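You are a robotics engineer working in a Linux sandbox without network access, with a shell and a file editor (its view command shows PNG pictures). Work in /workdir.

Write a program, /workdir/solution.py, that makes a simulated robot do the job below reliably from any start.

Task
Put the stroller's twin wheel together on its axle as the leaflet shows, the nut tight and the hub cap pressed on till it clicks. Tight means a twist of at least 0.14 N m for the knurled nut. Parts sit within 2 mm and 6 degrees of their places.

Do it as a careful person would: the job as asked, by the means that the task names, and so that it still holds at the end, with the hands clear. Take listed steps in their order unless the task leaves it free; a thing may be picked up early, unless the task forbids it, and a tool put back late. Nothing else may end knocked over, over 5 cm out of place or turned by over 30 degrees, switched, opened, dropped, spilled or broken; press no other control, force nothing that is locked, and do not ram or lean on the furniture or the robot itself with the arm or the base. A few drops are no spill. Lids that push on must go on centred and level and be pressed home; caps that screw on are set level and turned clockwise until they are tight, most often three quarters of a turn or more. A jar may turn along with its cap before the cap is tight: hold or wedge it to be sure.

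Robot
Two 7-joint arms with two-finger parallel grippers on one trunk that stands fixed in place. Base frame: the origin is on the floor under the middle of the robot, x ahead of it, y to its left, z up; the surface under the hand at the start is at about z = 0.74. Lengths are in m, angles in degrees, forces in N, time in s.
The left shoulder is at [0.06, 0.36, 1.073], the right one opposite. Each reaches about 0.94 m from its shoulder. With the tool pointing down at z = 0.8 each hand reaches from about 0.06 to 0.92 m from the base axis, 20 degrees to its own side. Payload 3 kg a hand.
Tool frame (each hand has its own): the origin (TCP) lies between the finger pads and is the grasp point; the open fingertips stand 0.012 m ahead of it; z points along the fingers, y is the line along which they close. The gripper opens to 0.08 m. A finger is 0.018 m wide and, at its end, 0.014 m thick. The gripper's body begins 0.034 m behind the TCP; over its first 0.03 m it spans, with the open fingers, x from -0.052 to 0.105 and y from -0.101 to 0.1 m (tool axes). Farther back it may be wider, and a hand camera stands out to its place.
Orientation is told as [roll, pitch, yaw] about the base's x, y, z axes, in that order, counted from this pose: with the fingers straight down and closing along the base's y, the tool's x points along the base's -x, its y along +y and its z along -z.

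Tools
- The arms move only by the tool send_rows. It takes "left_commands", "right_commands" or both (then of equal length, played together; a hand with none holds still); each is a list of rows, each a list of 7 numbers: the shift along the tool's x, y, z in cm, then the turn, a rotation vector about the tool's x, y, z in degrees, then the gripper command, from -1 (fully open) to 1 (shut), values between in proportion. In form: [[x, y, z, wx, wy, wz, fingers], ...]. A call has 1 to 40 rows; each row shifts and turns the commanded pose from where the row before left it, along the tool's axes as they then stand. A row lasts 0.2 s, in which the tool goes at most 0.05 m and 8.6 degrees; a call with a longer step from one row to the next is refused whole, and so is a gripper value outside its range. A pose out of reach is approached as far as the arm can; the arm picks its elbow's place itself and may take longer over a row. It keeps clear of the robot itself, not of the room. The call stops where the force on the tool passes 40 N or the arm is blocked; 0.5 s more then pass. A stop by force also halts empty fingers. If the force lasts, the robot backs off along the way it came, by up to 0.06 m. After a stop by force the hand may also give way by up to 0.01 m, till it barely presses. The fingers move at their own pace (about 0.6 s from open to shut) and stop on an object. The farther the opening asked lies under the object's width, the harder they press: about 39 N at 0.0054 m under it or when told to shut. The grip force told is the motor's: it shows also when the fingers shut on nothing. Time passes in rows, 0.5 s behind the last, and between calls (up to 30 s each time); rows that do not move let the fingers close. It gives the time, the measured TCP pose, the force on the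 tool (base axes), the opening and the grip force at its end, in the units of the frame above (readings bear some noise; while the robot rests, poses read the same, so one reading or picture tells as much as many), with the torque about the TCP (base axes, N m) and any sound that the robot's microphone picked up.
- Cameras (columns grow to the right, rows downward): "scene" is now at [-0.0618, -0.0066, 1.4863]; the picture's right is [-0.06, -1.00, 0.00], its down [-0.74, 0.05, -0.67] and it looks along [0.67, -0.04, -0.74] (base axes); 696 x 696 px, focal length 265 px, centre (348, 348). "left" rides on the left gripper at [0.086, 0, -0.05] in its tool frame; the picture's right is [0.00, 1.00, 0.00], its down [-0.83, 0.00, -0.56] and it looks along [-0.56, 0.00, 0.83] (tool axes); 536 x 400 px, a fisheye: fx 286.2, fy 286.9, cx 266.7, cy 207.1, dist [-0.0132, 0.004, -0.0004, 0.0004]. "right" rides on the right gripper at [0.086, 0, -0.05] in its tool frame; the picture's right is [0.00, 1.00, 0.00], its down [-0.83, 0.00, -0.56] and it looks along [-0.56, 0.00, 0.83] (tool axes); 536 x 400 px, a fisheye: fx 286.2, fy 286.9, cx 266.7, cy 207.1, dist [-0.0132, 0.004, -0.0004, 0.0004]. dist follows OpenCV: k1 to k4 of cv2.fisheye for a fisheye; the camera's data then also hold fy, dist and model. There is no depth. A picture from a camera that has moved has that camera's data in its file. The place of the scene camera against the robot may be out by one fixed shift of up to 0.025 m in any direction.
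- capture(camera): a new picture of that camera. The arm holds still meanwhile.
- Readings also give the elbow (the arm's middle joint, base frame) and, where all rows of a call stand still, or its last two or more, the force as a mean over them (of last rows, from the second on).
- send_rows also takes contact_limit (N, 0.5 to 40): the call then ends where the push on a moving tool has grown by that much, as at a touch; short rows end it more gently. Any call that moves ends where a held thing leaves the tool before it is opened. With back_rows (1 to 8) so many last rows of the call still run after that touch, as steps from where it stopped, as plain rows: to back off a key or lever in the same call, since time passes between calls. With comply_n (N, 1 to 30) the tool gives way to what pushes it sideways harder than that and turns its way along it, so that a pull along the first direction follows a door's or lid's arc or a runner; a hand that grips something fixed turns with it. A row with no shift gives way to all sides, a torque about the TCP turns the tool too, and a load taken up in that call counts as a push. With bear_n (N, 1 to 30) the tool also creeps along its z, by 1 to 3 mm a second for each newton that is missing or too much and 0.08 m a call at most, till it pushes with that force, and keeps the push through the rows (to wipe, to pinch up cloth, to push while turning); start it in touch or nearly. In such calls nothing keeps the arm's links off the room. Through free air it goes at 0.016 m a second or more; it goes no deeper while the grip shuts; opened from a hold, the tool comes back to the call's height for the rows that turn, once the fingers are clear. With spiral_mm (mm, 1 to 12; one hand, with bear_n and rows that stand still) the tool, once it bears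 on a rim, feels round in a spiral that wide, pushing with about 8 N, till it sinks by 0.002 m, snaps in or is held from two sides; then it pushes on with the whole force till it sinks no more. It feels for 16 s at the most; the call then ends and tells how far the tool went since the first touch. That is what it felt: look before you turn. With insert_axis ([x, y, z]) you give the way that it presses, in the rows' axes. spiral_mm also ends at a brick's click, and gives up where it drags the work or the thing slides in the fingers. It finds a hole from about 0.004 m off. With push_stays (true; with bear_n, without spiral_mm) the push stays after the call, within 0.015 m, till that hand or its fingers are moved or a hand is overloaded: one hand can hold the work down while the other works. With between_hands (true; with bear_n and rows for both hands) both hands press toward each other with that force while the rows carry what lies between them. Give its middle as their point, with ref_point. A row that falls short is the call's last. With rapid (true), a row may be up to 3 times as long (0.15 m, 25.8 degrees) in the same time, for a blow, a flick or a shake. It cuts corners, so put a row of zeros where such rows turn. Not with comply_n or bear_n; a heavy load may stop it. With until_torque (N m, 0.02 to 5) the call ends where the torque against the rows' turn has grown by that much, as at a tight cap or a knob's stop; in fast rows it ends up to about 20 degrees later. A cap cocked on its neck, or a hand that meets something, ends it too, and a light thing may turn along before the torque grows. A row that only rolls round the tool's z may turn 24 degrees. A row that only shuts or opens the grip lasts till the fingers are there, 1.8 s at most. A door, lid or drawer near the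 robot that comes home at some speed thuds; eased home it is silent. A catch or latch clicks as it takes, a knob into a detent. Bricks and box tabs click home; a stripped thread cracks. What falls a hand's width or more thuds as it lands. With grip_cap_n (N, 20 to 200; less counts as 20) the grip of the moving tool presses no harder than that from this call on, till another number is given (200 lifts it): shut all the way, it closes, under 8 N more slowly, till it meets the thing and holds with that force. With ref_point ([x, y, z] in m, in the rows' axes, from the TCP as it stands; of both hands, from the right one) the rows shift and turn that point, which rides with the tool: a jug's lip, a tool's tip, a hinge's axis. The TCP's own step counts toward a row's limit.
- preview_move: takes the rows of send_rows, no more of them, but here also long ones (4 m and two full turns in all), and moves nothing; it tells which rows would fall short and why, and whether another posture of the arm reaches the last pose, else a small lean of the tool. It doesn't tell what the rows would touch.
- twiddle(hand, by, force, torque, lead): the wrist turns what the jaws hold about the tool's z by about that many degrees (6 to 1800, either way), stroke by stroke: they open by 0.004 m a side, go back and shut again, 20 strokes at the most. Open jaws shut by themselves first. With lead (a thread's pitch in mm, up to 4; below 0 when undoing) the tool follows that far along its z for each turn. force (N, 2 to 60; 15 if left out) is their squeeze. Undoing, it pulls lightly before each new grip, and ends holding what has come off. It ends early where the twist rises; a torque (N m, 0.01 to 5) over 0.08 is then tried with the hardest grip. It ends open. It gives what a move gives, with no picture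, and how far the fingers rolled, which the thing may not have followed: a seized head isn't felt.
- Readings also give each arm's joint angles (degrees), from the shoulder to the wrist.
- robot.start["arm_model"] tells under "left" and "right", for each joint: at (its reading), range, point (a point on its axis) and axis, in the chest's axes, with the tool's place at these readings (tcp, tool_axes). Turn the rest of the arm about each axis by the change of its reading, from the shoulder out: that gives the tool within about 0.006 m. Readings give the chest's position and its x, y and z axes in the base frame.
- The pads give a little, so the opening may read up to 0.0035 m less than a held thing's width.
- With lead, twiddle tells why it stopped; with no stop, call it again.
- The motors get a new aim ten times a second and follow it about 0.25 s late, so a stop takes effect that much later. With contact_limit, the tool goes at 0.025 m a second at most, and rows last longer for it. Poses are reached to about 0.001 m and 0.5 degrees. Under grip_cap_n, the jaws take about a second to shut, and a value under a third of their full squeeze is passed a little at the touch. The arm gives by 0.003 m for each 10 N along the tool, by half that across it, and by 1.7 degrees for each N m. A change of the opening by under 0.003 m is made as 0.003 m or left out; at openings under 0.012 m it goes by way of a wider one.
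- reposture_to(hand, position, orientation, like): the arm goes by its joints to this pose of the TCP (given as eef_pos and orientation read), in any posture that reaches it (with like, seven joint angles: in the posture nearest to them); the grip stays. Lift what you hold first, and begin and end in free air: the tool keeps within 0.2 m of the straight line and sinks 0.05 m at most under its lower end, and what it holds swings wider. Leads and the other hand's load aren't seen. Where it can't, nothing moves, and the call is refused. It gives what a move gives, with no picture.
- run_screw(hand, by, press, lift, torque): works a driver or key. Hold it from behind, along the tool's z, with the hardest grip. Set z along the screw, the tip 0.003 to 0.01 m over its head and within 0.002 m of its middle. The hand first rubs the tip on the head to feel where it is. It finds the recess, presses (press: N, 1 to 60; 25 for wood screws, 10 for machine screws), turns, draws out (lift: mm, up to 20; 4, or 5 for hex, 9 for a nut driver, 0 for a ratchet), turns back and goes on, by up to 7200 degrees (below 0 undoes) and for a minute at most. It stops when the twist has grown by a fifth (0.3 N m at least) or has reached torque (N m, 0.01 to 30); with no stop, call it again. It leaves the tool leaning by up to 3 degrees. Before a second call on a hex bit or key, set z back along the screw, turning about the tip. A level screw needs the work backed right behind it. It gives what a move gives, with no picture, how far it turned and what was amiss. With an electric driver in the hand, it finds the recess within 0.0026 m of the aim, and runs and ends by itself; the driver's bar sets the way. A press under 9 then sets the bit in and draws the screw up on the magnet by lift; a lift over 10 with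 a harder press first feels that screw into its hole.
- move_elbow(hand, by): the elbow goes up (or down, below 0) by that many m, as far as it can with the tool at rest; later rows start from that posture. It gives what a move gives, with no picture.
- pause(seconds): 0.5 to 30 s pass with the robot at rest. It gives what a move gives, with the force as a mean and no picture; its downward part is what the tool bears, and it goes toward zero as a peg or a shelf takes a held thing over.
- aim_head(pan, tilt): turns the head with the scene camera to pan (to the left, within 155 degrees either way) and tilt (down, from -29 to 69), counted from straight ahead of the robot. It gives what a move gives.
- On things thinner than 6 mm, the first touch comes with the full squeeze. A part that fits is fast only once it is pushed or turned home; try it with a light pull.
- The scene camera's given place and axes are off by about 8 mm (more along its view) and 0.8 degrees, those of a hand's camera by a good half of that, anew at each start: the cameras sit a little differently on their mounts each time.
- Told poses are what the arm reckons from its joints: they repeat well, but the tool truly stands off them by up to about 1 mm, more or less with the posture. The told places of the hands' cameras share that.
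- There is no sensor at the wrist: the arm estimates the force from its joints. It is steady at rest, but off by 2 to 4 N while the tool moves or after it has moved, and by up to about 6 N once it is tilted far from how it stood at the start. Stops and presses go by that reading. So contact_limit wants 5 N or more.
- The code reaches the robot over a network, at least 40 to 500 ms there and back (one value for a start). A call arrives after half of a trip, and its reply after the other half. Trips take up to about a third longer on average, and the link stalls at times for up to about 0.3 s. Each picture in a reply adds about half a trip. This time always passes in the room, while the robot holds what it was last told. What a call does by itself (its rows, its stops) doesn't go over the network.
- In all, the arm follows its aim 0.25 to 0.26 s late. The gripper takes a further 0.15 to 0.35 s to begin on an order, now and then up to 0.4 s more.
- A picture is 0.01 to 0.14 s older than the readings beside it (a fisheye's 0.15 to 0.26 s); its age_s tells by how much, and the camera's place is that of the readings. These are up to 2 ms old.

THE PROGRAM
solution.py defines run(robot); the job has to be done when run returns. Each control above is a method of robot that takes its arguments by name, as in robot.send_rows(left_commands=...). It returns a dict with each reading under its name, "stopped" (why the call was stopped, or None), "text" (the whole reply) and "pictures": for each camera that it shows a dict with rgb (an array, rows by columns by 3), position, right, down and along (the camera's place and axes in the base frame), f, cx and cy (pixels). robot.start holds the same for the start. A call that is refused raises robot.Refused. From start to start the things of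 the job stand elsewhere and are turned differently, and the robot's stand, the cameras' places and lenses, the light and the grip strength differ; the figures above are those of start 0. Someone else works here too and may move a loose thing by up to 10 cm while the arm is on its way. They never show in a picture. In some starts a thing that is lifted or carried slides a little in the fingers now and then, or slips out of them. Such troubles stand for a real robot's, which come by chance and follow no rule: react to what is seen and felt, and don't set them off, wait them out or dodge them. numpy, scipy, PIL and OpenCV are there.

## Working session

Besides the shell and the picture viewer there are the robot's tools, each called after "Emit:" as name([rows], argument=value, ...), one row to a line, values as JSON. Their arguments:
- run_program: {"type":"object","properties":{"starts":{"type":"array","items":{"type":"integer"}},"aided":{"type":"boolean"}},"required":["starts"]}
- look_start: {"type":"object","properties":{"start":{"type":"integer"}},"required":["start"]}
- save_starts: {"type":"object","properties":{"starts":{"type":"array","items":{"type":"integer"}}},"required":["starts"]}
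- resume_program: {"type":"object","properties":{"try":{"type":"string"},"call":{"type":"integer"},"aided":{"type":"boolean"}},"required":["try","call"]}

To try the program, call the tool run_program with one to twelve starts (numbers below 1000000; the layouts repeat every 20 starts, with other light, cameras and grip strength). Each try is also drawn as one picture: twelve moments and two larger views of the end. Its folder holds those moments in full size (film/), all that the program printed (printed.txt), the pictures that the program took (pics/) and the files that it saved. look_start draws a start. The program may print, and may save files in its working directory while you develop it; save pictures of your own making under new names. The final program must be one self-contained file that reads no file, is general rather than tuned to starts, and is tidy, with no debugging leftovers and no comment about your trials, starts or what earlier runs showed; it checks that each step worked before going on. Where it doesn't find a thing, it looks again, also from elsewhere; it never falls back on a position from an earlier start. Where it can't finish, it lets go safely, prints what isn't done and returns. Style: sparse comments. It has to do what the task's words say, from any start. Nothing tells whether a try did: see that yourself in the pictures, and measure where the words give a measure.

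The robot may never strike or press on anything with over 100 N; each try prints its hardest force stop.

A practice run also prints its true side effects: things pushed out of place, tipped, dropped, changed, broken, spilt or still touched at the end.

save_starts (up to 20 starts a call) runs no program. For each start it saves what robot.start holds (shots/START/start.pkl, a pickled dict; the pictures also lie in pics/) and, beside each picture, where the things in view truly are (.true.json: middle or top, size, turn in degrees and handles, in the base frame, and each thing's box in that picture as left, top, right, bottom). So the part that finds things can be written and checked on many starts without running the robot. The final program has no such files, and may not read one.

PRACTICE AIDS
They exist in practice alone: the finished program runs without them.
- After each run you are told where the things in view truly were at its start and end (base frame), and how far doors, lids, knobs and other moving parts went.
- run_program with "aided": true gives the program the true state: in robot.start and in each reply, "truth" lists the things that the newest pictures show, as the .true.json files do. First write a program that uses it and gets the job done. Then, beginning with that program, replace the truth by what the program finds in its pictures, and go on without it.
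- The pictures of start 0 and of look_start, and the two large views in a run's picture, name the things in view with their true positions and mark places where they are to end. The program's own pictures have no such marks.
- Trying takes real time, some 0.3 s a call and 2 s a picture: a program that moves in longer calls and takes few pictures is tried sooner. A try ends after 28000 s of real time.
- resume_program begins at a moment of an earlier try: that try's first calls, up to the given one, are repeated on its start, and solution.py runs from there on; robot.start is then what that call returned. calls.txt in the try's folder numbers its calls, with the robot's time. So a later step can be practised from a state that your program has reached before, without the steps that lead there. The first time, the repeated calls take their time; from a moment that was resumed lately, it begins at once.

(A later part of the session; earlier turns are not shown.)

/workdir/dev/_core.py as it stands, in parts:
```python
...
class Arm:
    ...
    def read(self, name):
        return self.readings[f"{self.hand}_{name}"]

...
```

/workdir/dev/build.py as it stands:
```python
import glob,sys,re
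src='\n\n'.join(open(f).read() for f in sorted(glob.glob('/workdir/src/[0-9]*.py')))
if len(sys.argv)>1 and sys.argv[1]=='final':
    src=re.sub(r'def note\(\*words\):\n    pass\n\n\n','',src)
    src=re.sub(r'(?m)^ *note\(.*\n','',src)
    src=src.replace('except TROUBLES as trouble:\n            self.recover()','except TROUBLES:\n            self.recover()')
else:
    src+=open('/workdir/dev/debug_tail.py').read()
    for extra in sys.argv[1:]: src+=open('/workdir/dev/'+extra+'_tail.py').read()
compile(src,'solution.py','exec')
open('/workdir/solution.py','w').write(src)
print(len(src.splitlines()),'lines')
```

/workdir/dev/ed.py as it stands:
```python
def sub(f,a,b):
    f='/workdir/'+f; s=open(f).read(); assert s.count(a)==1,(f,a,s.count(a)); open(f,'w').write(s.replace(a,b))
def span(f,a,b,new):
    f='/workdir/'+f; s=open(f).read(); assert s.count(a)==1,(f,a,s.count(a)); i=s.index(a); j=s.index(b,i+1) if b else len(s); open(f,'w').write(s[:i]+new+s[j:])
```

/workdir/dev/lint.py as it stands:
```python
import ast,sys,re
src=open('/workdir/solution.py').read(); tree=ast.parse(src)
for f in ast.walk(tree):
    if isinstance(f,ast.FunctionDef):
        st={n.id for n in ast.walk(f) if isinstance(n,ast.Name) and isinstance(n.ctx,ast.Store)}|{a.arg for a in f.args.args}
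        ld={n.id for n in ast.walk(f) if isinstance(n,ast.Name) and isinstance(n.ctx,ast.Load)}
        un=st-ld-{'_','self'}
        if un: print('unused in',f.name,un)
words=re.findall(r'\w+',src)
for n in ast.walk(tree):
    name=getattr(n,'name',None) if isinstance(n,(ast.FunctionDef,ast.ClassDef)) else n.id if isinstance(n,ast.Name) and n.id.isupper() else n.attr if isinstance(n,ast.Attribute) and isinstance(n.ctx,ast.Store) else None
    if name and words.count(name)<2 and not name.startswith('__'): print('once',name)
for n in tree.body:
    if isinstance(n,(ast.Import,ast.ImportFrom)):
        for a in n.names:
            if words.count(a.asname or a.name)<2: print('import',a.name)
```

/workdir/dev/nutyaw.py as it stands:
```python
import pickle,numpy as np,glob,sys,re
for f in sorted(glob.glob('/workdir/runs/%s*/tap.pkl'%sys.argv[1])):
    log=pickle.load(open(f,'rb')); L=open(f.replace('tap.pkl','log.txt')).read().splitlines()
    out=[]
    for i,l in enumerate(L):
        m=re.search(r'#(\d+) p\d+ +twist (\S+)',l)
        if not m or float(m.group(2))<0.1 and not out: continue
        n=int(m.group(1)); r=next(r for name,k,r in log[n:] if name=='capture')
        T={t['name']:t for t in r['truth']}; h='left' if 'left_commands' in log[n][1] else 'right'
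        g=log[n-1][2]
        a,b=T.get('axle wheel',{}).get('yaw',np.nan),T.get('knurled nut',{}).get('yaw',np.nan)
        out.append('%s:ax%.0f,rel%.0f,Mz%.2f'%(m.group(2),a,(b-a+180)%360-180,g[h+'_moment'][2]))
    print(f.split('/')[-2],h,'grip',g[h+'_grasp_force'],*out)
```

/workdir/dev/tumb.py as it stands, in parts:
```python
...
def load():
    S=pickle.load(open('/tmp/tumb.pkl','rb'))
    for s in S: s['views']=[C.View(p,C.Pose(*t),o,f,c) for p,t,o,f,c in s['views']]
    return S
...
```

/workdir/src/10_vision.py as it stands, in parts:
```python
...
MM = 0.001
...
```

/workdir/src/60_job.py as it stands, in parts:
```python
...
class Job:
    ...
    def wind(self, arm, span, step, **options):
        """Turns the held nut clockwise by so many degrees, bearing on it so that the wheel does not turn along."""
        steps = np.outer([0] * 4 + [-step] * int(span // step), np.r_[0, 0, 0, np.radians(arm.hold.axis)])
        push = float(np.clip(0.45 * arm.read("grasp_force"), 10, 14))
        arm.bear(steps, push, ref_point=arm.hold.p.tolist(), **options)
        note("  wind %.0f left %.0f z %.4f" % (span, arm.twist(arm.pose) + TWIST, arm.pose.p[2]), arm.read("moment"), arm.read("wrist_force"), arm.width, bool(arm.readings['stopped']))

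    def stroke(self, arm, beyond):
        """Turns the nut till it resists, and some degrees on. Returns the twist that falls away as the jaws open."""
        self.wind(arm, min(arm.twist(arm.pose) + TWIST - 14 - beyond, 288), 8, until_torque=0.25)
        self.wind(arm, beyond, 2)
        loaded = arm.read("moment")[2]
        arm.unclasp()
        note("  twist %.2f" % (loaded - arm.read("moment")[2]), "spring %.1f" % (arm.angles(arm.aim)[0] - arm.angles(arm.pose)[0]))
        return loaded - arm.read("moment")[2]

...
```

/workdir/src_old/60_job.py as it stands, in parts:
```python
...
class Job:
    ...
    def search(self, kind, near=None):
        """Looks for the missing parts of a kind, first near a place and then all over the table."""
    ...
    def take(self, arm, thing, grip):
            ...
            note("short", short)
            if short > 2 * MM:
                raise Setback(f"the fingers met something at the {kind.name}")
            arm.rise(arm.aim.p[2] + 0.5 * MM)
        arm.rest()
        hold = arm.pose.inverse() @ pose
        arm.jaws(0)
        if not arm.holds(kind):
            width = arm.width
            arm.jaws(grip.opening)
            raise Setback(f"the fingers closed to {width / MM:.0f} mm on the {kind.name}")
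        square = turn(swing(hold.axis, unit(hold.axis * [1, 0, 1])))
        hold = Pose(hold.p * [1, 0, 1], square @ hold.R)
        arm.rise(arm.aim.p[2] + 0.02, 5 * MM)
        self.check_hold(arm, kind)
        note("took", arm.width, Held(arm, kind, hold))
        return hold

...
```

```bash
cd /workdir/dev; grep -n "twist\|wind\|centre\|HEARD" ../runs/045_start759/log.txt | tail -30 | cut -c1-150; python3 - <<'E'
import pickle,numpy as np,re
log=pickle.load(open('/workdir/runs/045_start759/tap.pkl','rb'))
ns=[int(m.group(1)) for m in re.finditer(r'#(\d+) p\d+ +twist',open('/workdir/runs/045_start759/log.txt').read())]
for n in range(ns[-3],ns[-1]+12):
    name,k,r=log[n]
    if name=='capture': print(n,[(t['name'][:4],t['centre'][:2],t['yaw']) for t in r['truth'] if t['name'] in('knurled nut','axle wheel')]); continue
    print(n,name[:5],'B' if 'bear_n' in k else ' ',r['right_eef_pos'],r['right_orientation'],r['right_grip_width'],r['right_grasp_force'],r['right_wrist_force'],r['right_moment'][2],bool(r['stopped']))
E
```

```text
235:1087 #723 p115   twist 0.00 spring 0.3
237:1088 #725 p116   centre [ 1.2 -1.1] [nut 0.623,-0.068,0.8630 t0 q0.00 err 1.0,-1.2,-0.0 T0 axleyaw [-90.0]]
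238:1114 #736 p116   wind 270 left 40 z 0.8704 [-0.19, -0.07, -0.2] [-1.6, 0.9, 1.5] 0.0252 True
239:1116 #737 p116   wind 6 left 35 z 0.8703 [-0.29, 0.12, 0.14] [-6.0, -3.5, 14.4] 0.0252 False
240:1118 #738 p116   twist 0.23 spring 0.0
242:1120 #740 p117   centre [ 1.4 -0.7] [nut 0.624,-0.068,0.8621 t0 q0.00 err 1.6,-0.4,0.1 T0 axleyaw [-89.0]]
243:1135 #748 p117   wind 260 left 283 z 0.8699 [0.01, -0.17, 0.04] [-2.9, -1.3, 1.1] 0.027 True
244:1138 #749 p117   wind 16 left 267 z 0.8688 [-0.26, 0.01, -0.06] [-1.4, -5.1, 13.8] 0.0262 False
245:1140 #750 p117   twist 0.00 spring 0.0
247:1141 #752 p118   centre [-2.4 -1.2] [nut 0.624,-0.070,0.8621 t0 q0.00 err 0.6,-1.6,0.1 T0 axleyaw [-86.0]]
248:1152 #763 p118   wind 270 left 290 z 0.8706 [-0.15, -0.04, -0.12] [-1.1, 1.2, 0.1] 0.0269 True
249:1154 #764 p118   wind 6 left 285 z 0.8703 [-0.08, -0.06, 0.28] [-4.9, -2.1, 13.4] 0.027 False
250:1156 #765 p118   twist 0.30 spring -0.1
252:1157 #767 p119   centre [-0.5 -1.4] [nut 0.623,-0.070,0.8621 t0 q0.00 err 1.5,-0.7,0.1 T0 axleyaw [-84.0]]
253:1168 #778 p119   wind 260 left 290 z 0.8710 [0.0, -0.16, -0.06] [-3.2, 1.1, 1.4] 0.027 True
254:1171 #779 p119   wind 16 left 274 z 0.8698 [-0.02, -0.04, 0.01] [-1.6, -0.3, 11.7] 0.0265 False
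255:1174 #780 p119   twist 0.05 spring 0.0
257:1174 #782 p120   centre [-1.7 -1.4] [nut 0.622,-0.069,0.8621 t0 q0.00 err 1.2,-1.4,0.1 T0 axleyaw [-81.0]]
258:1186 #793 p120   wind 270 left 290 z 0.8699 [-0.21, -0.2, -0.02] [-2.1, -0.1, 0.6] 0.027 True
259:1188 #794 p120   wind 6 left 284 z 0.8696 [-0.13, -0.29, 0.06] [-4.0, -2.5, 13.4] 0.0269 False
260:1190 #795 p120   twist 0.12 spring 0.0
262:1191 #797 p121   centre [-1.2 -2.1] [nut 0.622,-0.070,0.8621 t0 q0.00 err 0.6,-1.1,0.1 T0 axleyaw [-78.0]]
263:1203 #808 p121   wind 260 left 270 z 0.8688 [-0.04, -0.11, -0.01] [-1.6, 1.1, 1.9] 0.0253 True
264:1206 #809 p121   wind 16 left 255 z 0.8681 [-0.28, 0.17, 0.55] [-1.2, -0.3, 14.1] 0.0265 False
265:1208 #810 p121   twist 0.57 spring -0.1
267:1208 #812 p122   centre [-1.9 -0.8] [nut 0.622,-0.069,0.8621 t0 q0.00 err 0.5,-1.0,0.1 T0 axleyaw [-79.0]]
268:1220 #823 p122   wind 260 left 289 z 0.8699 [-0.14, -0.12, -0.01] [-2.8, -0.6, 1.9] 0.0269 True
269:1223 #824 p122   wind 16 left 274 z 0.8690 [-0.3, 0.0, 0.24] [-0.8, -2.5, 14.1] 0.0253 False
270:1226 #825 p122   twist 0.22 spring 0.0
290:1300 #878 p130 HEARD snap
795 send_   [0.6228, -0.068, 0.8695] [0.1, 0.3, -153.6] 0.0377 0.1 [-2.0, -0.2, 0.7] -0.06 False
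796 send_   [0.6228, -0.068, 0.8696] [0.1, 0.3, -153.6] 0.0377 0.1 [-2.1, -0.4, 0.4] -0.06 False
797 [('axle', [0.621, -0.069], -78.0), ('knur', [0.621, -0.069], -100.0)]
798 send_   [0.6218, -0.068, 0.8641] [0.1, 0.3, -154.1] 0.0377 0.1 [-1.6, 0.3, 1.2] 0.02 False
799 send_   [0.6213, -0.0702, 0.8644] [-0.1, -0.1, -148.1] 0.0377 0.1 [-1.4, -0.4, 2.3] -0.05 False
800 move_   [0.6211, -0.0702, 0.8643] [-0.2, -0.1, -148.2] 0.0377 0.1 [-1.4, -0.4, 2.2] -0.07 False
801 send_   [0.6211, -0.0702, 0.8643] [-0.2, -0.1, -148.2] 0.0377 0.2 [-1.3, -0.4, 1.9] -0.07 False
802 send_   [0.6212, -0.0705, 0.8695] [-0.2, -0.2, -147.7] 0.0377 0.1 [-0.9, -1.1, 1.9] -0.11 False
803 send_   [0.6211, -0.0705, 0.8706] [-0.2, -0.2, -147.7] 0.0377 0.0 [-0.6, -1.2, 1.4] -0.12 False
804 send_   [0.6211, -0.0705, 0.8705] [-0.2, -0.2, -147.7] 0.0377 0.1 [-0.5, -1.0, 1.4] -0.12 False
805 send_   [0.6221, -0.0698, 0.8708] [-0.2, -0.2, -147.7] 0.0377 0.2 [0.1, -1.5, 1.9] -0.09 False
806 send_   [0.622, -0.0698, 0.8708] [-0.2, -0.2, -147.7] 0.0377 0.0 [0.1, -1.4, 1.7] -0.09 False
807 send_   [0.6214, -0.0694, 0.8707] [-0.1, -0.2, -147.7] 0.027 45.4 [-1.1, 0.8, 1.7] -0.05 False
808 send_ B [0.6222, -0.0686, 0.8688] [-0.2, 0.3, -168.0] 0.0253 44.9 [-1.6, 1.1, 1.9] -0.01 True
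809 send_ B [0.6238, -0.0682, 0.8681] [-0.3, 0.5, 176.9] 0.0265 44.9 [-1.2, -0.3, 14.1] 0.55 False
810 send_   [0.6238, -0.0682, 0.8681] [-0.3, 0.5, 177.0] 0.0376 0.1 [-0.2, 0.6, 1.5] -0.02 False
811 send_   [0.6238, -0.0682, 0.8681] [-0.3, 0.5, 177.0] 0.0376 0.0 [0.0, 0.6, 1.4] -0.01 False
812 [('axle', [0.621, -0.068], -79.0), ('knur', [0.621, -0.068], -104.0)]
813 send_   [0.6224, -0.0683, 0.8645] [-0.3, 0.0, 176.0] 0.0376 0.0 [0.1, 0.9, 1.8] 0.12 False
814 send_   [0.6204, -0.07, 0.865] [-0.2, -0.1, -148.6] 0.0376 0.0 [-0.8, -0.4, 1.1] -0.04 False
815 move_   [0.6199, -0.0693, 0.8647] [-0.2, -0.2, -148.5] 0.0376 0.1 [-1.5, -0.2, 1.2] -0.05 False
816 send_   [0.6199, -0.0694, 0.8647] [-0.2, -0.2, -148.5] 0.0376 0.0 [-1.5, -0.5, 1.1] -0.05 False
817 send_   [0.6213, -0.0695, 0.8696] [-0.2, -0.2, -148.1] 0.0376 0.0 [-1.3, -0.7, 1.8] -0.13 False
818 send_   [0.6213, -0.0692, 0.8703] [0.1, 0.2, -147.6] 0.0376 0.0 [-1.3, -0.7, 1.7] -0.12 False
819 send_   [0.6214, -0.0691, 0.8703] [0.1, 0.2, -147.6] 0.0376 0.1 [-1.2, -0.4, 1.8] -0.11 False
820 send_   [0.6214, -0.0691, 0.8703] [0.1, 0.2, -147.6] 0.0376 0.0 [-1.4, -0.6, 1.8] -0.11 False
821 send_   [0.6214, -0.0691, 0.8703] [0.1, 0.2, -147.6] 0.0376 0.0 [-1.3, -0.8, 2.0] -0.11 False
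822 send_   [0.6212, -0.0683, 0.8707] [0.1, 0.2, -147.6] 0.027 45.4 [-1.5, 1.3, 1.4] -0.09 False
823 send_ B [0.6212, -0.0685, 0.8699] [0.1, 0.3, -148.1] 0.0269 45.2 [-2.8, -0.6, 1.9] -0.01 True
824 send_ B [0.6234, -0.0684, 0.869] [-0.1, 0.8, -163.9] 0.0253 44.9 [-0.8, -2.5, 14.1] 0.24 False
825 send_   [0.6234, -0.0684, 0.869] [-0.1, 0.8, -163.9] 0.0382 0.0 [-1.2, 0.6, 2.1] 0.02 False
826 send_   [0.6234, -0.0684, 0.869] [-0.1, 0.8, -163.9] 0.0382 0.1 [-1.0, 0.6, 2.0] 0.02 False
827 send_   [0.6215, -0.0677, 0.8925] [-0.1, 0.8, -164.4] 0.0382 0.1 [-0.2, 1.3, 0.5] -0.05 False
828 send_   [0.6213, -0.0683, 0.9129] [-0.1, 0.8, -164.4] 0.0382 0.0 [-0.6, 0.3, 1.1] -0.07 False
829 repos   [0.6232, -0.0687, 0.9205] [-0.1, 0.9, -164.0] 0.0382 0.1 [-0.5, 0.7, 0.7] -0.14 False
830 send_   [0.6216, -0.0686, 0.9201] [0.1, -0.1, -164.0] 0.0801 0.0 [0.0, 1.2, 1.6] -0.02 False
831 send_   [0.6216, -0.0685, 0.9202] [0.1, -0.1, -164.0] 0.0801 0.2 [-0.1, 1.2, 1.7] -0.02 False
832 [('axle', [0.62, -0.069], -75.0), ('knur', [0.62, -0.069], -97.0)]
833 send_   [0.6217, -0.0688, 0.92] [0.1, -0.2, 161.3] 0.0801 0.0 [-0.8, -0.3, 1.7] -0.07 False
834 send_   [0.6214, -0.0688, 0.9201] [0.3, 0.0, 125.7] 0.0801 0.0 [-1.4, 0.5, 2.0] -0.04 False
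835 send_   [0.6216, -0.069, 0.9203] [0.3, 0.0, 125.9] 0.0801 0.0 [-0.9, 0.0, 2.0] -0.05 False
836 [('axle', [0.62, -0.069], -75.0), ('knur', [0.62, -0.069], -97.0)]
```

```bash
cd /workdir/dev; python3 - <<'E'
import re,glob
for f in sorted(glob.glob('/workdir/runs/04[45]*/log.txt')):
    w=[];out=[]
    for l in open(f):
        m=re.search(r'wind (\d+) left (-?\d+) z (\S+) .* (0\.0\d+) (True|False)',l)
        if m: w.append((int(m.group(1)),int(m.group(2)),float(m.group(4))*1e3,float(m.group(3))))
        m=re.search(r'twist (\S+)',l)
        if m and (out or float(m.group(1))>0.1): out.append('%s[%d° %.1f>%.1f z%.1f]'%(m.group(1),290-w[-2][1],w[-2][2],w[-1][2],(w[-1][3]-w[-2][3])*1e3))
    print(f.split('/')[-2][9:],*out)
E
```

```text
713 0.24[128° 25.5>25.5 z-0.1] 0.17[4° 25.5>27.2 z-3.1] 0.20[3° 25.5>27.2 z-2.6] 0.30[2° 25.5>27.2 z-2.4]
706 0.33[241° 26.0>26.7 z-0.5] 0.25[15° 25.5>27.2 z-1.4] 0.29[16° 25.5>27.2 z-1.8]
713 0.25[109° 25.5>25.5 z0.0] 0.39[27° 25.5>27.2 z-2.8] 0.46[25° 25.3>27.2 z-1.1]
721 0.21[78° 25.5>25.5 z-0.4] 0.18[0° 26.2>27.1 z-2.8] 0.14[2° 25.6>27.3 z-3.0] 0.17[2° 25.5>27.3 z-2.9] 0.13[2° 25.6>27.3 z-4.0] 0.28[7° 26.0>27.4 z-4.6]
728 0.34[262° 25.7>26.1 z-0.5] 0.31[73° 26.7>27.4 z0.0] 0.22[22° 25.4>27.1 z-1.5]
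735 0.31[243° 25.4>25.6 z-0.3] 0.34[23° 25.6>27.1 z-1.2] 0.29[16° 26.9>26.2 z-3.2]
742 0.24[264° 25.5>25.5 z-0.1] 0.21[2° 25.5>27.4 z-3.0] 0.24[1° 25.5>27.4 z-3.0] 0.22[1° 25.5>27.4 z-2.9]
750 0.21[264° 25.5>25.5 z0.0] 0.20[8° 25.5>27.0 z-2.5] 0.15[13° 25.5>27.0 z-3.2] 0.25[18° 25.5>27.0 z-2.5]
759 0.23[250° 25.2>25.2 z-0.1] 0.00[7° 27.0>26.2 z-1.1] 0.30[0° 26.9>27.0 z-0.3] 0.05[0° 27.0>26.5 z-1.2] 0.12[0° 27.0>26.9 z-0.3] 0.57[20° 25.3>26.5 z-0.7] 0.22[1° 26.9>25.3 z-0.9]
```

```bash
cd /workdir/dev; python3 - <<'E'
from ed import *
sub('src/60_job.py','''        self.wind(arm, beyond, 2)
        loaded =''','''        width = arm.width
        self.wind(arm, beyond, 2)
        if arm.width < width - 0.3 * MM:
            # Sliding off the nut's corners, the jaws can draw it back.
            self.wind(arm, 14, 2)
        loaded =''')
E
cd ..; python3 dev/build.py; sed -n 1,3p runs/045_start759/calls.txt; grep -n "== knurled" runs/045_start759/log.txt runs/045_start735/log.txt
```

```text
1984 lines
1 1.2 s send_rows
2 2.8 s send_rows
3 4.5 s send_rows
runs/045_start759/log.txt:190: 829 #589 p101 == knurled nut
runs/045_start735/log.txt:193: 816 #584 p104 == knurled nut
```

Emit:
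run_program(starts=[759,735,763,771,784,792], aided=true)

```text
start 759: the program ran to its end; ended at 1268 s after 863 calls; force stops 0; side effects: none; picture: runs/046_start759/film.png
truly, at the start (base frame, m): axle wheel middle [0.619, -0.07, 0.807], turned -90.0 degrees; brake ring middle [0.532, 0.052, 0.754], turned -88.0 degrees; nylon washer middle [0.572, 0.155, 0.759], turned -90.0 degrees; ball bearing middle [0.642, 0.191, 0.761], turned -90.0 degrees; spacer sleeve middle [0.574, 0.108, 0.761], turned 127.0 degrees; ball bearing middle [0.641, 0.251, 0.761], turned -90.0 degrees; nylon washer middle [0.572, 0.21, 0.759], turned -90.0 degrees; loose wheel middle [0.724, -0.266, 0.763], turned -163.0 degrees; nylon washer middle [0.571, 0.265, 0.759], turned -90.0 degrees; leg bracket middle [0.769, 0.06, 0.766], turned -110.0 degrees; knurled nut middle [0.502, -0.16, 0.752], turned 93.0 degrees; hub cap middle [0.498, -0.373, 0.761], turned -88.0 degrees; blue work board middle [0.659, -0.069, 0.749], turned -90.0 degrees; orange toddler top middle [0.929, 0.318, 0.764], its own corners (two of the hem, then the upper outer ends) [[0.942, 0.414, 0.745], [1.017, 0.232, 0.743], [0.953, 0.275, 0.748], [0.874, 0.312, 0.743]], the middle of its top edge [0.995, 0.342, 0.741], 20% lying open
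truly, at the end (base frame, m): axle wheel middle [0.619, -0.069, 0.807], turned -83.0 degrees; brake ring middle [0.62, -0.069, 0.78], turned -94.0 degrees; loose wheel middle [0.619, -0.069, 0.838], turned -115.0 degrees; nylon washer middle [0.619, -0.069, 0.853], turned -115.0 degrees; leg bracket middle [0.62, -0.067, 0.805], turned -100.0 degrees; knurled nut middle [0.619, -0.069, 0.862], turned -107.0 degrees; hub cap middle [0.619, -0.069, 0.859], turned 4.0 degrees; blue work board middle [0.66, -0.069, 0.749], turned -90.0 degrees
The twin wheel is assembled, with the nut tight and the cap clicked on.
cpu 28 s; flags:  spirals 1

start 735: the program ran to its end; ended at 1324 s after 895 calls; force stops 0; side effects: none; picture: runs/046_start735/film.png
truly, at the start (base frame, m): axle wheel middle [0.59, -0.138, 0.805], turned -167.0 degrees; brake ring middle [0.671, 0.095, 0.754], turned 2.0 degrees; nylon washer middle [0.673, 0.21, 0.759], turned -90.0 degrees; ball bearing middle [0.743, 0.245, 0.761], turned -90.0 degrees; spacer sleeve middle [0.884, 0.288, 0.761], turned -147.0 degrees; ball bearing middle [0.743, 0.305, 0.761], turned -90.0 degrees; nylon washer middle [0.673, 0.265, 0.759], turned -90.0 degrees; loose wheel middle [0.793, -0.215, 0.763], turned -70.0 degrees; nylon washer middle [0.673, 0.32, 0.759], turned -90.0 degrees; leg bracket middle [0.788, -0.022, 0.766], turned 7.0 degrees; knurled nut middle [0.617, 0.018, 0.756], turned 108.0 degrees; hub cap middle [0.698, -0.371, 0.765], turned 90.0 degrees
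truly, at the end (base frame, m): axle wheel middle [0.466, -0.084, 0.797], turned 148.0 degrees; brake ring middle [0.466, -0.084, 0.77], turned -66.0 degrees; loose wheel middle [0.466, -0.084, 0.828], turned -95.0 degrees; leg bracket middle [0.466, -0.083, 0.795], turned -120.0 degrees; knurled nut middle [0.466, -0.084, 0.852], turned -129.0 degrees; hub cap middle [0.466, -0.084, 0.849], turned 144.0 degrees
truly, parts that move: shoe proofer bottle trigger turns from 0 (shut) to 20 (open) degrees: -0 at the start, -0 to -0 on the way, -0 at the end
The twin wheel is assembled, with the nut tight and the cap clicked on.
cpu 26 s; flags:  spirals 3

start 763: the program ran to its end; ended at 1375 s after 949 calls; force stops 0; side effects: none; picture: runs/046_start763/film.png
truly, at the start (base frame, m): axle wheel middle [0.668, 0.035, 0.807], turned -90.0 degrees; brake ring middle [0.585, 0.17, 0.754], turned -171.0 degrees; nylon washer middle [0.623, 0.26, 0.759], turned -90.0 degrees; ball bearing middle [0.693, 0.295, 0.761], turned -90.0 degrees; spacer sleeve middle [0.874, 0.258, 0.746], turned -91.0 degrees; ball bearing middle [0.693, 0.355, 0.761], turned -90.0 degrees; nylon washer middle [0.623, 0.315, 0.759], turned -90.0 degrees; loose wheel middle [0.767, -0.177, 0.763], turned -122.0 degrees; nylon washer middle [0.623, 0.37, 0.759], turned -90.0 degrees; leg bracket middle [0.821, 0.135, 0.766], turned 108.0 degrees; knurled nut middle [0.552, -0.035, 0.753], turned 58.0 degrees; hub cap middle [0.706, -0.323, 0.765], turned 47.0 degrees
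truly, at the end (base frame, m): axle wheel middle [0.669, 0.039, 0.807], turned -88.0 degrees; brake ring middle [0.668, 0.039, 0.78], turned 146.0 degrees; loose wheel middle [0.668, 0.039, 0.838], turned -85.0 degrees; nylon washer middle [0.668, 0.039, 0.853], turned -119.0 degrees; leg bracket middle [0.669, 0.041, 0.805], turned -131.0 degrees; knurled nut middle [0.669, 0.039, 0.862], turned -148.0 degrees; hub cap middle [0.668, 0.039, 0.859], turned 89.0 degrees
truly, parts that move: shoe proofer bottle trigger turns from 0 (shut) to 20 (open) degrees: -0 at the start, -0 to -0 on the way, -0 at the end
The twin wheel is assembled, with the nut tight and the cap clicked on.
cpu 35 s; flags: #227 p48  leg bracket is not where it was | #234 p50 re is no room to grip the spacer sleeve spirals 0

start 771: the program ran to its end; ended at 1509 s after 967 calls; force stops 0; side effects: none; picture: runs/046_start771/film.png
truly, at the start (base frame, m): axle wheel middle [0.668, -0.065, 0.807], turned -90.0 degrees; brake ring middle [0.574, 0.067, 0.754], turned 75.0 degrees; nylon washer middle [0.623, 0.16, 0.759], turned -90.0 degrees; ball bearing middle [0.693, 0.195, 0.761], turned -90.0 degrees; spacer sleeve middle [0.835, 0.196, 0.761], turned -113.0 degrees; ball bearing middle [0.693, 0.255, 0.761], turned -90.0 degrees; nylon washer middle [0.623, 0.215, 0.759], turned -90.0 degrees; loose wheel middle [0.77, -0.257, 0.763], turned -116.0 degrees; nylon washer middle [0.623, 0.27, 0.759], turned -90.0 degrees; leg bracket middle [0.81, 0.02, 0.766], turned 80.0 degrees; knurled nut middle [0.513, -0.081, 0.746], turned 68.0 degrees; hub cap middle [0.592, -0.379, 0.765], turned 150.0 degrees; blue work board middle [0.708, -0.065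, 0.749], turned -90.0 degrees
truly, at the end (base frame, m): axle wheel middle [0.674, -0.052, 0.807], turned -102.0 degrees; brake ring middle [0.674, -0.052, 0.78], turned 21.0 degrees; loose wheel middle [0.674, -0.051, 0.838], turned -86.0 degrees; nylon washer middle [0.674, -0.051, 0.853], turned -141.0 degrees; leg bracket middle [0.674, -0.05, 0.805], turned -122.0 degrees; knurled nut middle [0.674, -0.052, 0.862], turned -95.0 degrees; hub cap middle [0.674, -0.051, 0.859], turned -163.0 degrees; blue work board middle [0.709, -0.064, 0.749], turned -90.0 degrees
The twin wheel is assembled, with the nut tight and the cap clicked on.
cpu 31 s; flags: #97 p22  brake ring slipped out of the fingers | #260 p51  spacer sleeve slipped out of the fingers | #678 p116  knurled nut slipped out of the fingers | #705 p121  knurled nut slipped out of the fingers spirals 1

start 784: the program ran to its end; ended at 1405 s after 980 calls; force stops 0; side effects: none; picture: runs/046_start784/film.png
truly, at the start (base frame, m): axle wheel middle [0.618, -0.065, 0.807], turned -90.0 degrees; brake ring middle [0.621, 0.081, 0.754], turned -56.0 degrees; nylon washer middle [0.573, 0.16, 0.759], turned -90.0 degrees; ball bearing middle [0.643, 0.195, 0.761], turned -90.0 degrees; spacer sleeve middle [0.756, 0.191, 0.761], turned 159.0 degrees; ball bearing middle [0.643, 0.255, 0.761], turned -90.0 degrees; nylon washer middle [0.573, 0.215, 0.759], turned -90.0 degrees; loose wheel middle [0.693, -0.265, 0.763], turned -70.0 degrees; nylon washer middle [0.573, 0.27, 0.759], turned -90.0 degrees; leg bracket middle [0.779, 0.041, 0.766], turned -103.0 degrees; knurled nut middle [0.515, -0.097, 0.756], turned -42.0 degrees; hub cap middle [0.531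, -0.42, 0.765], turned -70.0 degrees; blue work board middle [0.658, -0.065, 0.749], turned -90.0 degrees; twin wheel leaflet middle [0.947, -0.069, 0.873], turned -92.0 degrees
truly, at the end (base frame, m): axle wheel middle [0.617, -0.064, 0.807], turned -89.0 degrees; brake ring middle [0.617, -0.064, 0.78], turned -76.0 degrees; loose wheel middle [0.616, -0.064, 0.838], turned -43.0 degrees; leg bracket middle [0.617, -0.063, 0.805], turned -89.0 degrees; knurled nut middle [0.617, -0.064, 0.862], turned 61.0 degrees; hub cap middle [0.616, -0.064, 0.859], turned -17.0 degrees; blue work board middle [0.659, -0.066, 0.749], turned -90.0 degrees
The twin wheel is assembled, with the nut tight and the cap clicked on.
cpu 31 s; flags: #502 p90  loose wheel is not where it was | #545 p99  loose wheel lies badly in the fingers spirals 3

start 792: the program ran to its end; ended at 1341 s after 870 calls; force stops 0; side effects: none; picture: runs/046_start792/film.png
truly, at the start (base frame, m): axle wheel middle [0.668, -0.065, 0.807], turned -90.0 degrees; brake ring middle [0.486, -0.084, 0.744], turned 110.0 degrees; nylon washer middle [0.623, 0.16, 0.759], turned -90.0 degrees; ball bearing middle [0.693, 0.195, 0.761], turned -90.0 degrees; spacer sleeve middle [0.699, 0.069, 0.761], turned -13.0 degrees; ball bearing middle [0.693, 0.255, 0.761], turned -90.0 degrees; nylon washer middle [0.623, 0.215, 0.759], turned -90.0 degrees; loose wheel middle [0.718, -0.245, 0.763], turned 7.0 degrees; nylon washer middle [0.623, 0.27, 0.759], turned -90.0 degrees; leg bracket middle [0.778, 0.082, 0.766], turned -82.0 degrees; knurled nut middle [0.521, -0.009, 0.746], turned -32.0 degrees; hub cap middle [0.563, -0.388, 0.765], turned 22.0 degrees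; blue work board middle [0.708, -0.065, 0.749], turned -90.0 degrees; orange toddler top middle [0.979, 0.318, 0.764], its own corners (two of the hem, then the upper outer ends) [[0.992, 0.415, 0.745], [1.067, 0.232, 0.743], [1.003, 0.276, 0.748], [0.924, 0.313, 0.743]], the middle of its top edge [1.045, 0.342, 0.741], 20% lying open
truly, at the end (base frame, m): axle wheel middle [0.673, -0.06, 0.807], turned -98.0 degrees; brake ring middle [0.673, -0.06, 0.78], turned 112.0 degrees; loose wheel middle [0.673, -0.06, 0.838], turned 4.0 degrees; leg bracket middle [0.674, -0.059, 0.805], turned -109.0 degrees; knurled nut middle [0.673, -0.06, 0.862], turned 70.0 degrees; hub cap middle [0.673, -0.06, 0.859], turned 72.0 degrees; blue work board middle [0.709, -0.066, 0.749], turned -90.0 degrees
The twin wheel is assembled, with the nut tight and the cap clicked on.
cpu 27 s; flags:  spirals 2
```

```bash
cd /workdir/dev; python3 nutyaw.py 046; python3 - <<'E'
import re,glob
for f in sorted(glob.glob('/workdir/runs/046*/log.txt')):
    w=[];out=[]
    for l in open(f):
        m=re.search(r'wind (\d+) left (-?\d+) z (\S+) .* (0\.0\d+) (True|False)',l)
        if m: w.append('%.1f'%(float(m.group(4))*1e3))
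        m=re.search(r'twist (\S+)',l)
        if m:
            out.append('%s[%s]'%(m.group(1),'>'.join(w)) if float(m.group(1))>0.08 or len(w)>2 or any('[' in o for o in out) else '.'); w=[]
    print(f.split('/')[-2][9:],*out)
E
```

```text
046_start735 left grip 20.8 0.22:ax-165,rel90,Mz0.11 0.15:ax-171,rel83,Mz0.16 0.30:ax171,rel83,Mz0.26 0.40:ax148,rel83,Mz0.35
046_start759 right grip 44.6 0.51:ax-89,rel-24,Mz0.46 0.17:ax-89,rel-23,Mz0.07 0.14:ax-86,rel-24,Mz0.14 0.70:ax-83,rel-24,Mz0.69
046_start763 right grip 44.4 0.51:ax-92,rel-60,Mz0.55 0.15:ax-91,rel-59,Mz-0.02 0.63:ax-88,rel-60,Mz0.59
046_start771 right grip 31.7 0.43:ax-102,rel7,Mz0.62 0.24:ax-102,rel7,Mz0.50 0.27:ax-102,rel7,Mz0.41
046_start784 left grip 29.8 0.42:ax-84,rel149,Mz0.33 0.34:ax-88,rel150,Mz0.29 0.34:ax-89,rel150,Mz0.43
046_start792 left grip 23.2 0.17:ax-88,rel178,Mz0.29 0.21:ax-88,rel168,Mz0.26 0.19:ax-89,rel168,Mz0.17 0.19:ax-90,rel168,Mz0.18 0.14:ax-90,rel168,Mz0.27 0.11:ax-90,rel167,Mz0.16 0.16:ax-93,rel168,Mz0.20 0.34:ax-98,rel168,Mz0.32
735 . . . . . . . . . . . 0.22[25.4>25.4] 0.15[26.0>27.5] 0.30[26.0>27.5] 0.40[25.6>26.9]
759 . . . . . . . . 0.51[26.2>26.7] 0.17[26.5>26.9] 0.14[26.9>26.9] 0.70[27.0>26.5>25.3]
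763 . . . . . . . 0.51[25.3>25.7] 0.15[26.8>26.8] 0.63[27.1>26.5>25.4]
771 . . . . . . . . . 0.43[25.5>26.0] 0.24[25.5>27.4] 0.27[25.5>27.2]
784 . . . . . . . . . . . . . 0.42[25.5>26.2] 0.34[25.5>27.2] 0.34[25.5>27.2]
792 . . . . . . . . . 0.17[25.5>25.5] 0.21[26.1>27.3] 0.19[25.5>27.3] 0.19[25.5>27.3] 0.14[26.1>27.6] 0.11[26.1>27.6] 0.16[25.5>27.3] 0.34[25.8>27.3]
```

```bash
cd /workdir/dev; python3 - <<'E'
import re,glob,numpy as np
R=[]
for f in sorted(glob.glob('/workdir/runs/0[234]*/log.txt')):
    part=''
    for l in open(f):
        if ' == ' in l: part=l.split()[-1]
        m=re.search(r'on axle (-?[\d.]+) \[nut .*err (\S+),(\S+),(\S+) ',l)
        if m and part=='nut': R.append((float(m.group(1)),float(m.group(4)),f.split('/')[-2]))
print(len(R)); print(sorted(r[0] for r in R)); print(sorted(r[1] for r in R)); print([r for r in R if abs(r[0])>0.7])
E
for r in 036 037 038; do echo == $r; head -c 1500 ../runs/${r}_start706/printed.txt; done
```

```text
50
[-2.0, -1.6, -1.5, -1.3, -1.3, -1.2, -1.1, -1.1, -1.1, -1.0, -1.0, -0.9, -0.9, -0.9, -0.8, -0.8, -0.8, -0.8, -0.7, -0.6, -0.6, -0.6, -0.5, -0.5, -0.4, -0.4, -0.4, -0.3, -0.3, -0.2, -0.2, -0.2, -0.1, -0.0, -0.0, 0.0, -0.0, 0.0, 0.0, -0.0, 0.1, 0.1, 0.1, 0.2, 0.2, 0.2, 0.2, 0.5, 0.6, 0.9]
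[-2.0, -1.6, -1.5, -1.3, -1.3, -1.2, -1.1, -1.1, -1.0, -1.0, -0.9, -0.9, -0.9, -0.8, -0.7, -0.7, -0.7, -0.6, -0.5, -0.5, -0.5, -0.4, -0.4, -0.3, -0.2, -0.2, -0.2, -0.2, -0.1, -0.1, -0.1, 0.1, 0.1, 0.1, 0.1, 0.1, 0.2, 0.2, 0.2, 0.2, 0.3, 0.3, 0.3, 0.3, 0.3, 0.3, 0.5, 0.6, 0.7, 0.9]
[(-1.6, -1.6, '021_start10'), (-1.5, -1.5, '021_start30'), (0.9, 0.9, '022_start201'), (-2.0, -2.0, '022_start206'), (-0.9, -0.9, '022_start216'), (-1.3, -1.3, '028_start308'), (-0.8, -0.6, '028_start310'), (-0.8, -0.8, '028_start318'), (-0.9, -0.9, '028_start431'), (-1.1, -1.1, '028_start435'), (-0.8, -0.7, '044_start713'), (-1.2, -1.2, '045_start706'), (-1.3, -1.3, '045_start728'), (-1.0, -1.0, '045_start735'), (-1.0, -1.0, '045_start750'), (-0.8, -0.7, '045_start759'), (-1.1, -1.1, '046_start735'), (-1.1, -0.9, '046_start759'), (-0.9, -0.7, '046_start784')]
== 036
right time_s: 1143.4
left_eef_pos: [0.4999, 0.3797, 0.9809]
left_orientation: [0.3, -0.1, -90.1]
left_wrist_force: [-0.8, 3.8, -4.5]
left_moment: [-0.43, -0.03, 0.04]
left_grip_width: 0.0798
left_grasp_force: 0.0
left_joint angles: [-2.3, -10.9, -0.3, 145.7, 0.0, 45.0, -92.7]
left_elbow: [0.0809, 0.3612, 1.399]
right_eef_pos: [0.6133, -0.0673, 0.8719]
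right_orientation: [0.4, -0.3, 76.2]
right_wrist_force: [-8.9, -6.5, 11.8]
right_moment: [0.02, -0.14, 0.16]
right_grip_width: 0.0272
right_grasp_force: 27.0
right_joint angles: [34.4, 28.6, -7.0, 110.1, 5.7, 41.8, -52.3]
right_elbow: [0.25, -0.242, 1.
start [0.6133, -0.0673, 0.8719] [0.4, -0.3, 76.2] F [-8.9, -6.5, 11.8] M [0.02, -0.14, 0.16] w 0.0272 27.0 [34, 29, -7, 110, 6, 42, -52]  
    [('wheel', [0.613, -0.066, 0.807], -148.0, 0), ('d nut', [0.614, -0.066, 0.864], 123.0, 0)]
open [0.6129, -0.0675, 0.8717] [0.2, -0.3, 76.2] F [-1.0, -1.2, -1.0] M [0.09, -0.03, 0.15] w 0.0382 0.1 [34, 28, -7, 110, 6, 41, -52]  
    [('wheel', [0.613, -0.066, 0.807], -148.0, 0), ('d nut', [0.613, -0.066, 0.864], 123.0, 0)]
clasped [0.6123, -0.0667, 0.8725] [0.0, -0.3, -147.1] F [-1.0, 1.2, 0.7] M [-0.01, -0.03, 0.1] w 0.0272 27.6 [10, 30, 19, 110, -14, 43, -176]  
after 0.03 [0.6137, -0.0671, 0.8703] [0.2, -0.2, -56.7] F [-0.8, -0.6, -0.3] M [0.13, -0.15, 0.14] w 0.0382 0.1 [52, 31, -26, 110, 19, 43, 72]  
    [('wheel', [0.613, -0.066, 0.807], -148.0, 0), ('d nut', [0.613, -0.066, 0.863], -146.0, 0)]
clasped [0.6131, -0.0658, 0.8712] [0.0,== 037
[('right_eef_pos', [0.613, -0.0672, 0.8717]), ('right_orientation', [0.2, -0.3, 76.2]), ('right_wrist_force', [-1.0, -1.1, -1.0]), ('right_mean force', [-1.26, -1.28, -1.04]), ('right_moment', [0.11, -0.07, -0.05]), ('right_grip_width', 0.0382), ('right_grasp_force', 0.0), ('right_joint angles', [34.5, 28.4, -7.0, 110.5, 5.6, 41.4, -52.1]), ('right_elbow', [0.2489, -0.2419, 1.3119])]
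== 038
a yaw -59.3 z 0.87 Fz 9.7 Mz 0.02 j7 74.6   -149.0 -148.0
b yaw 36.7 z 0.8683 Fz 13.6 Mz 0.06 j7 -18.6   35.0 -148.0
0 yaw -157.0 z 0.8679 Fz 11.9 Mz -0.14 j7 -169.3   25.0 -148.0
1 yaw -167.0 z 0.8678 Fz 11.2 Mz 0.16 j7 -160.0   15.0 -148.0
2 yaw -177.0 z 0.8677 Fz 13.3 Mz 0.1 j7 -150.7   6.0 -148.0
3 yaw 172.9 z 0.8677 Fz 12.9 Mz 0.02 j7 -141.6   -4.0 -148.0
4 yaw 163.1 z 0.8676 Fz 12.6 Mz 0.09 j7 -132.4   -14.0 -148.0
5 yaw 153.2 z 0.8676 Fz 12.1 Mz 0.13 j7 -123.2   -24.0 -148.0
6 yaw 143.1 z 0.8675 Fz 12.3 Mz -0.02 j7 -114.0   -34.0 -148.0
7 yaw 133.4 z 0.8675 Fz 13.2 Mz 0.23 j7 -105.0   -43.0 -148.0
8 yaw 123.2 z 0.8665 Fz 9.5 Mz 0.28 j7 -95.9   -47.0 -148.0
9 yaw 112.9 z 0.8646 Fz 9.7 Mz 0.08 j7 -86.4   -47.0 -148.0
10 yaw 103.7 z 0.8642 Fz 11.5 Mz 0.5 j7 -77.8   -54.0 -148.0
11 yaw 94.0 z 0.8634 Fz 11.6 Mz 0.71 j7 -68.9   -57.0 -148.0
12 yaw 83.7 z 0.8633 Fz 11.5 Mz 0.56 j7 -59.2   -58.0 -149.0
13 yaw 73.7 z 0.8634 Fz 11.9 Mz 0.76 j7 -50.0   -58.0 -149.0
14 yaw 63.3 z 0.8632 Fz 13.1 Mz 0.41 j7 -40.6   -58.0 -149.0
15 yaw 53.8 z 0.8632 Fz 12.7 Mz 0.63 j7 -31.8   -58.0 -149.0
16 yaw 43.9 z 0.8634 Fz 12.2 Mz 0.58 j7 -22.7   -58.0 -149.0
17 yaw 33.7 z 0.8634 Fz 11.8 Mz 0.54 j7 -13.4   -58.0 -149.0
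18 yaw 23.3 z 0.8633 Fz 14.2 Mz 0.43 j7 -3.9   -58.0 -149.0
19 yaw 13.4 z 0.8633 Fz 9.9 Mz 0.16 j7 5.3   -58.0 -149.0
20 yaw 4.2 z 0.8632 Fz 14.0 Mz 0.82 j7 13.7   -59.0 -150.0
21 yaw -6.0 z 0.8632 Fz 12.4 Mz 0.6 j7 23.2   -61.0 -151.0
open yaw -6.0 z 0.8631 Fz -0.3 Mz 0.11 j7 23
```

```bash
cd /workdir; python3 dev/build.py final; python3 dev/lint.py; awk 'length>120' solution.py; grep -n "note" solution.py; cp solution.py dev/final_047.py; grep -n "#" solution.py | grep -v "# ---" | head -20
```

```text
1895 lines
293:# The leaflet's order, with the height of each part's top over the hub of the axle wheel.
1785:            # Sliding off the nut's corners, the jaws can draw it back.
1802:            # Jaws that slip round a tight nut walk off its middle.
```

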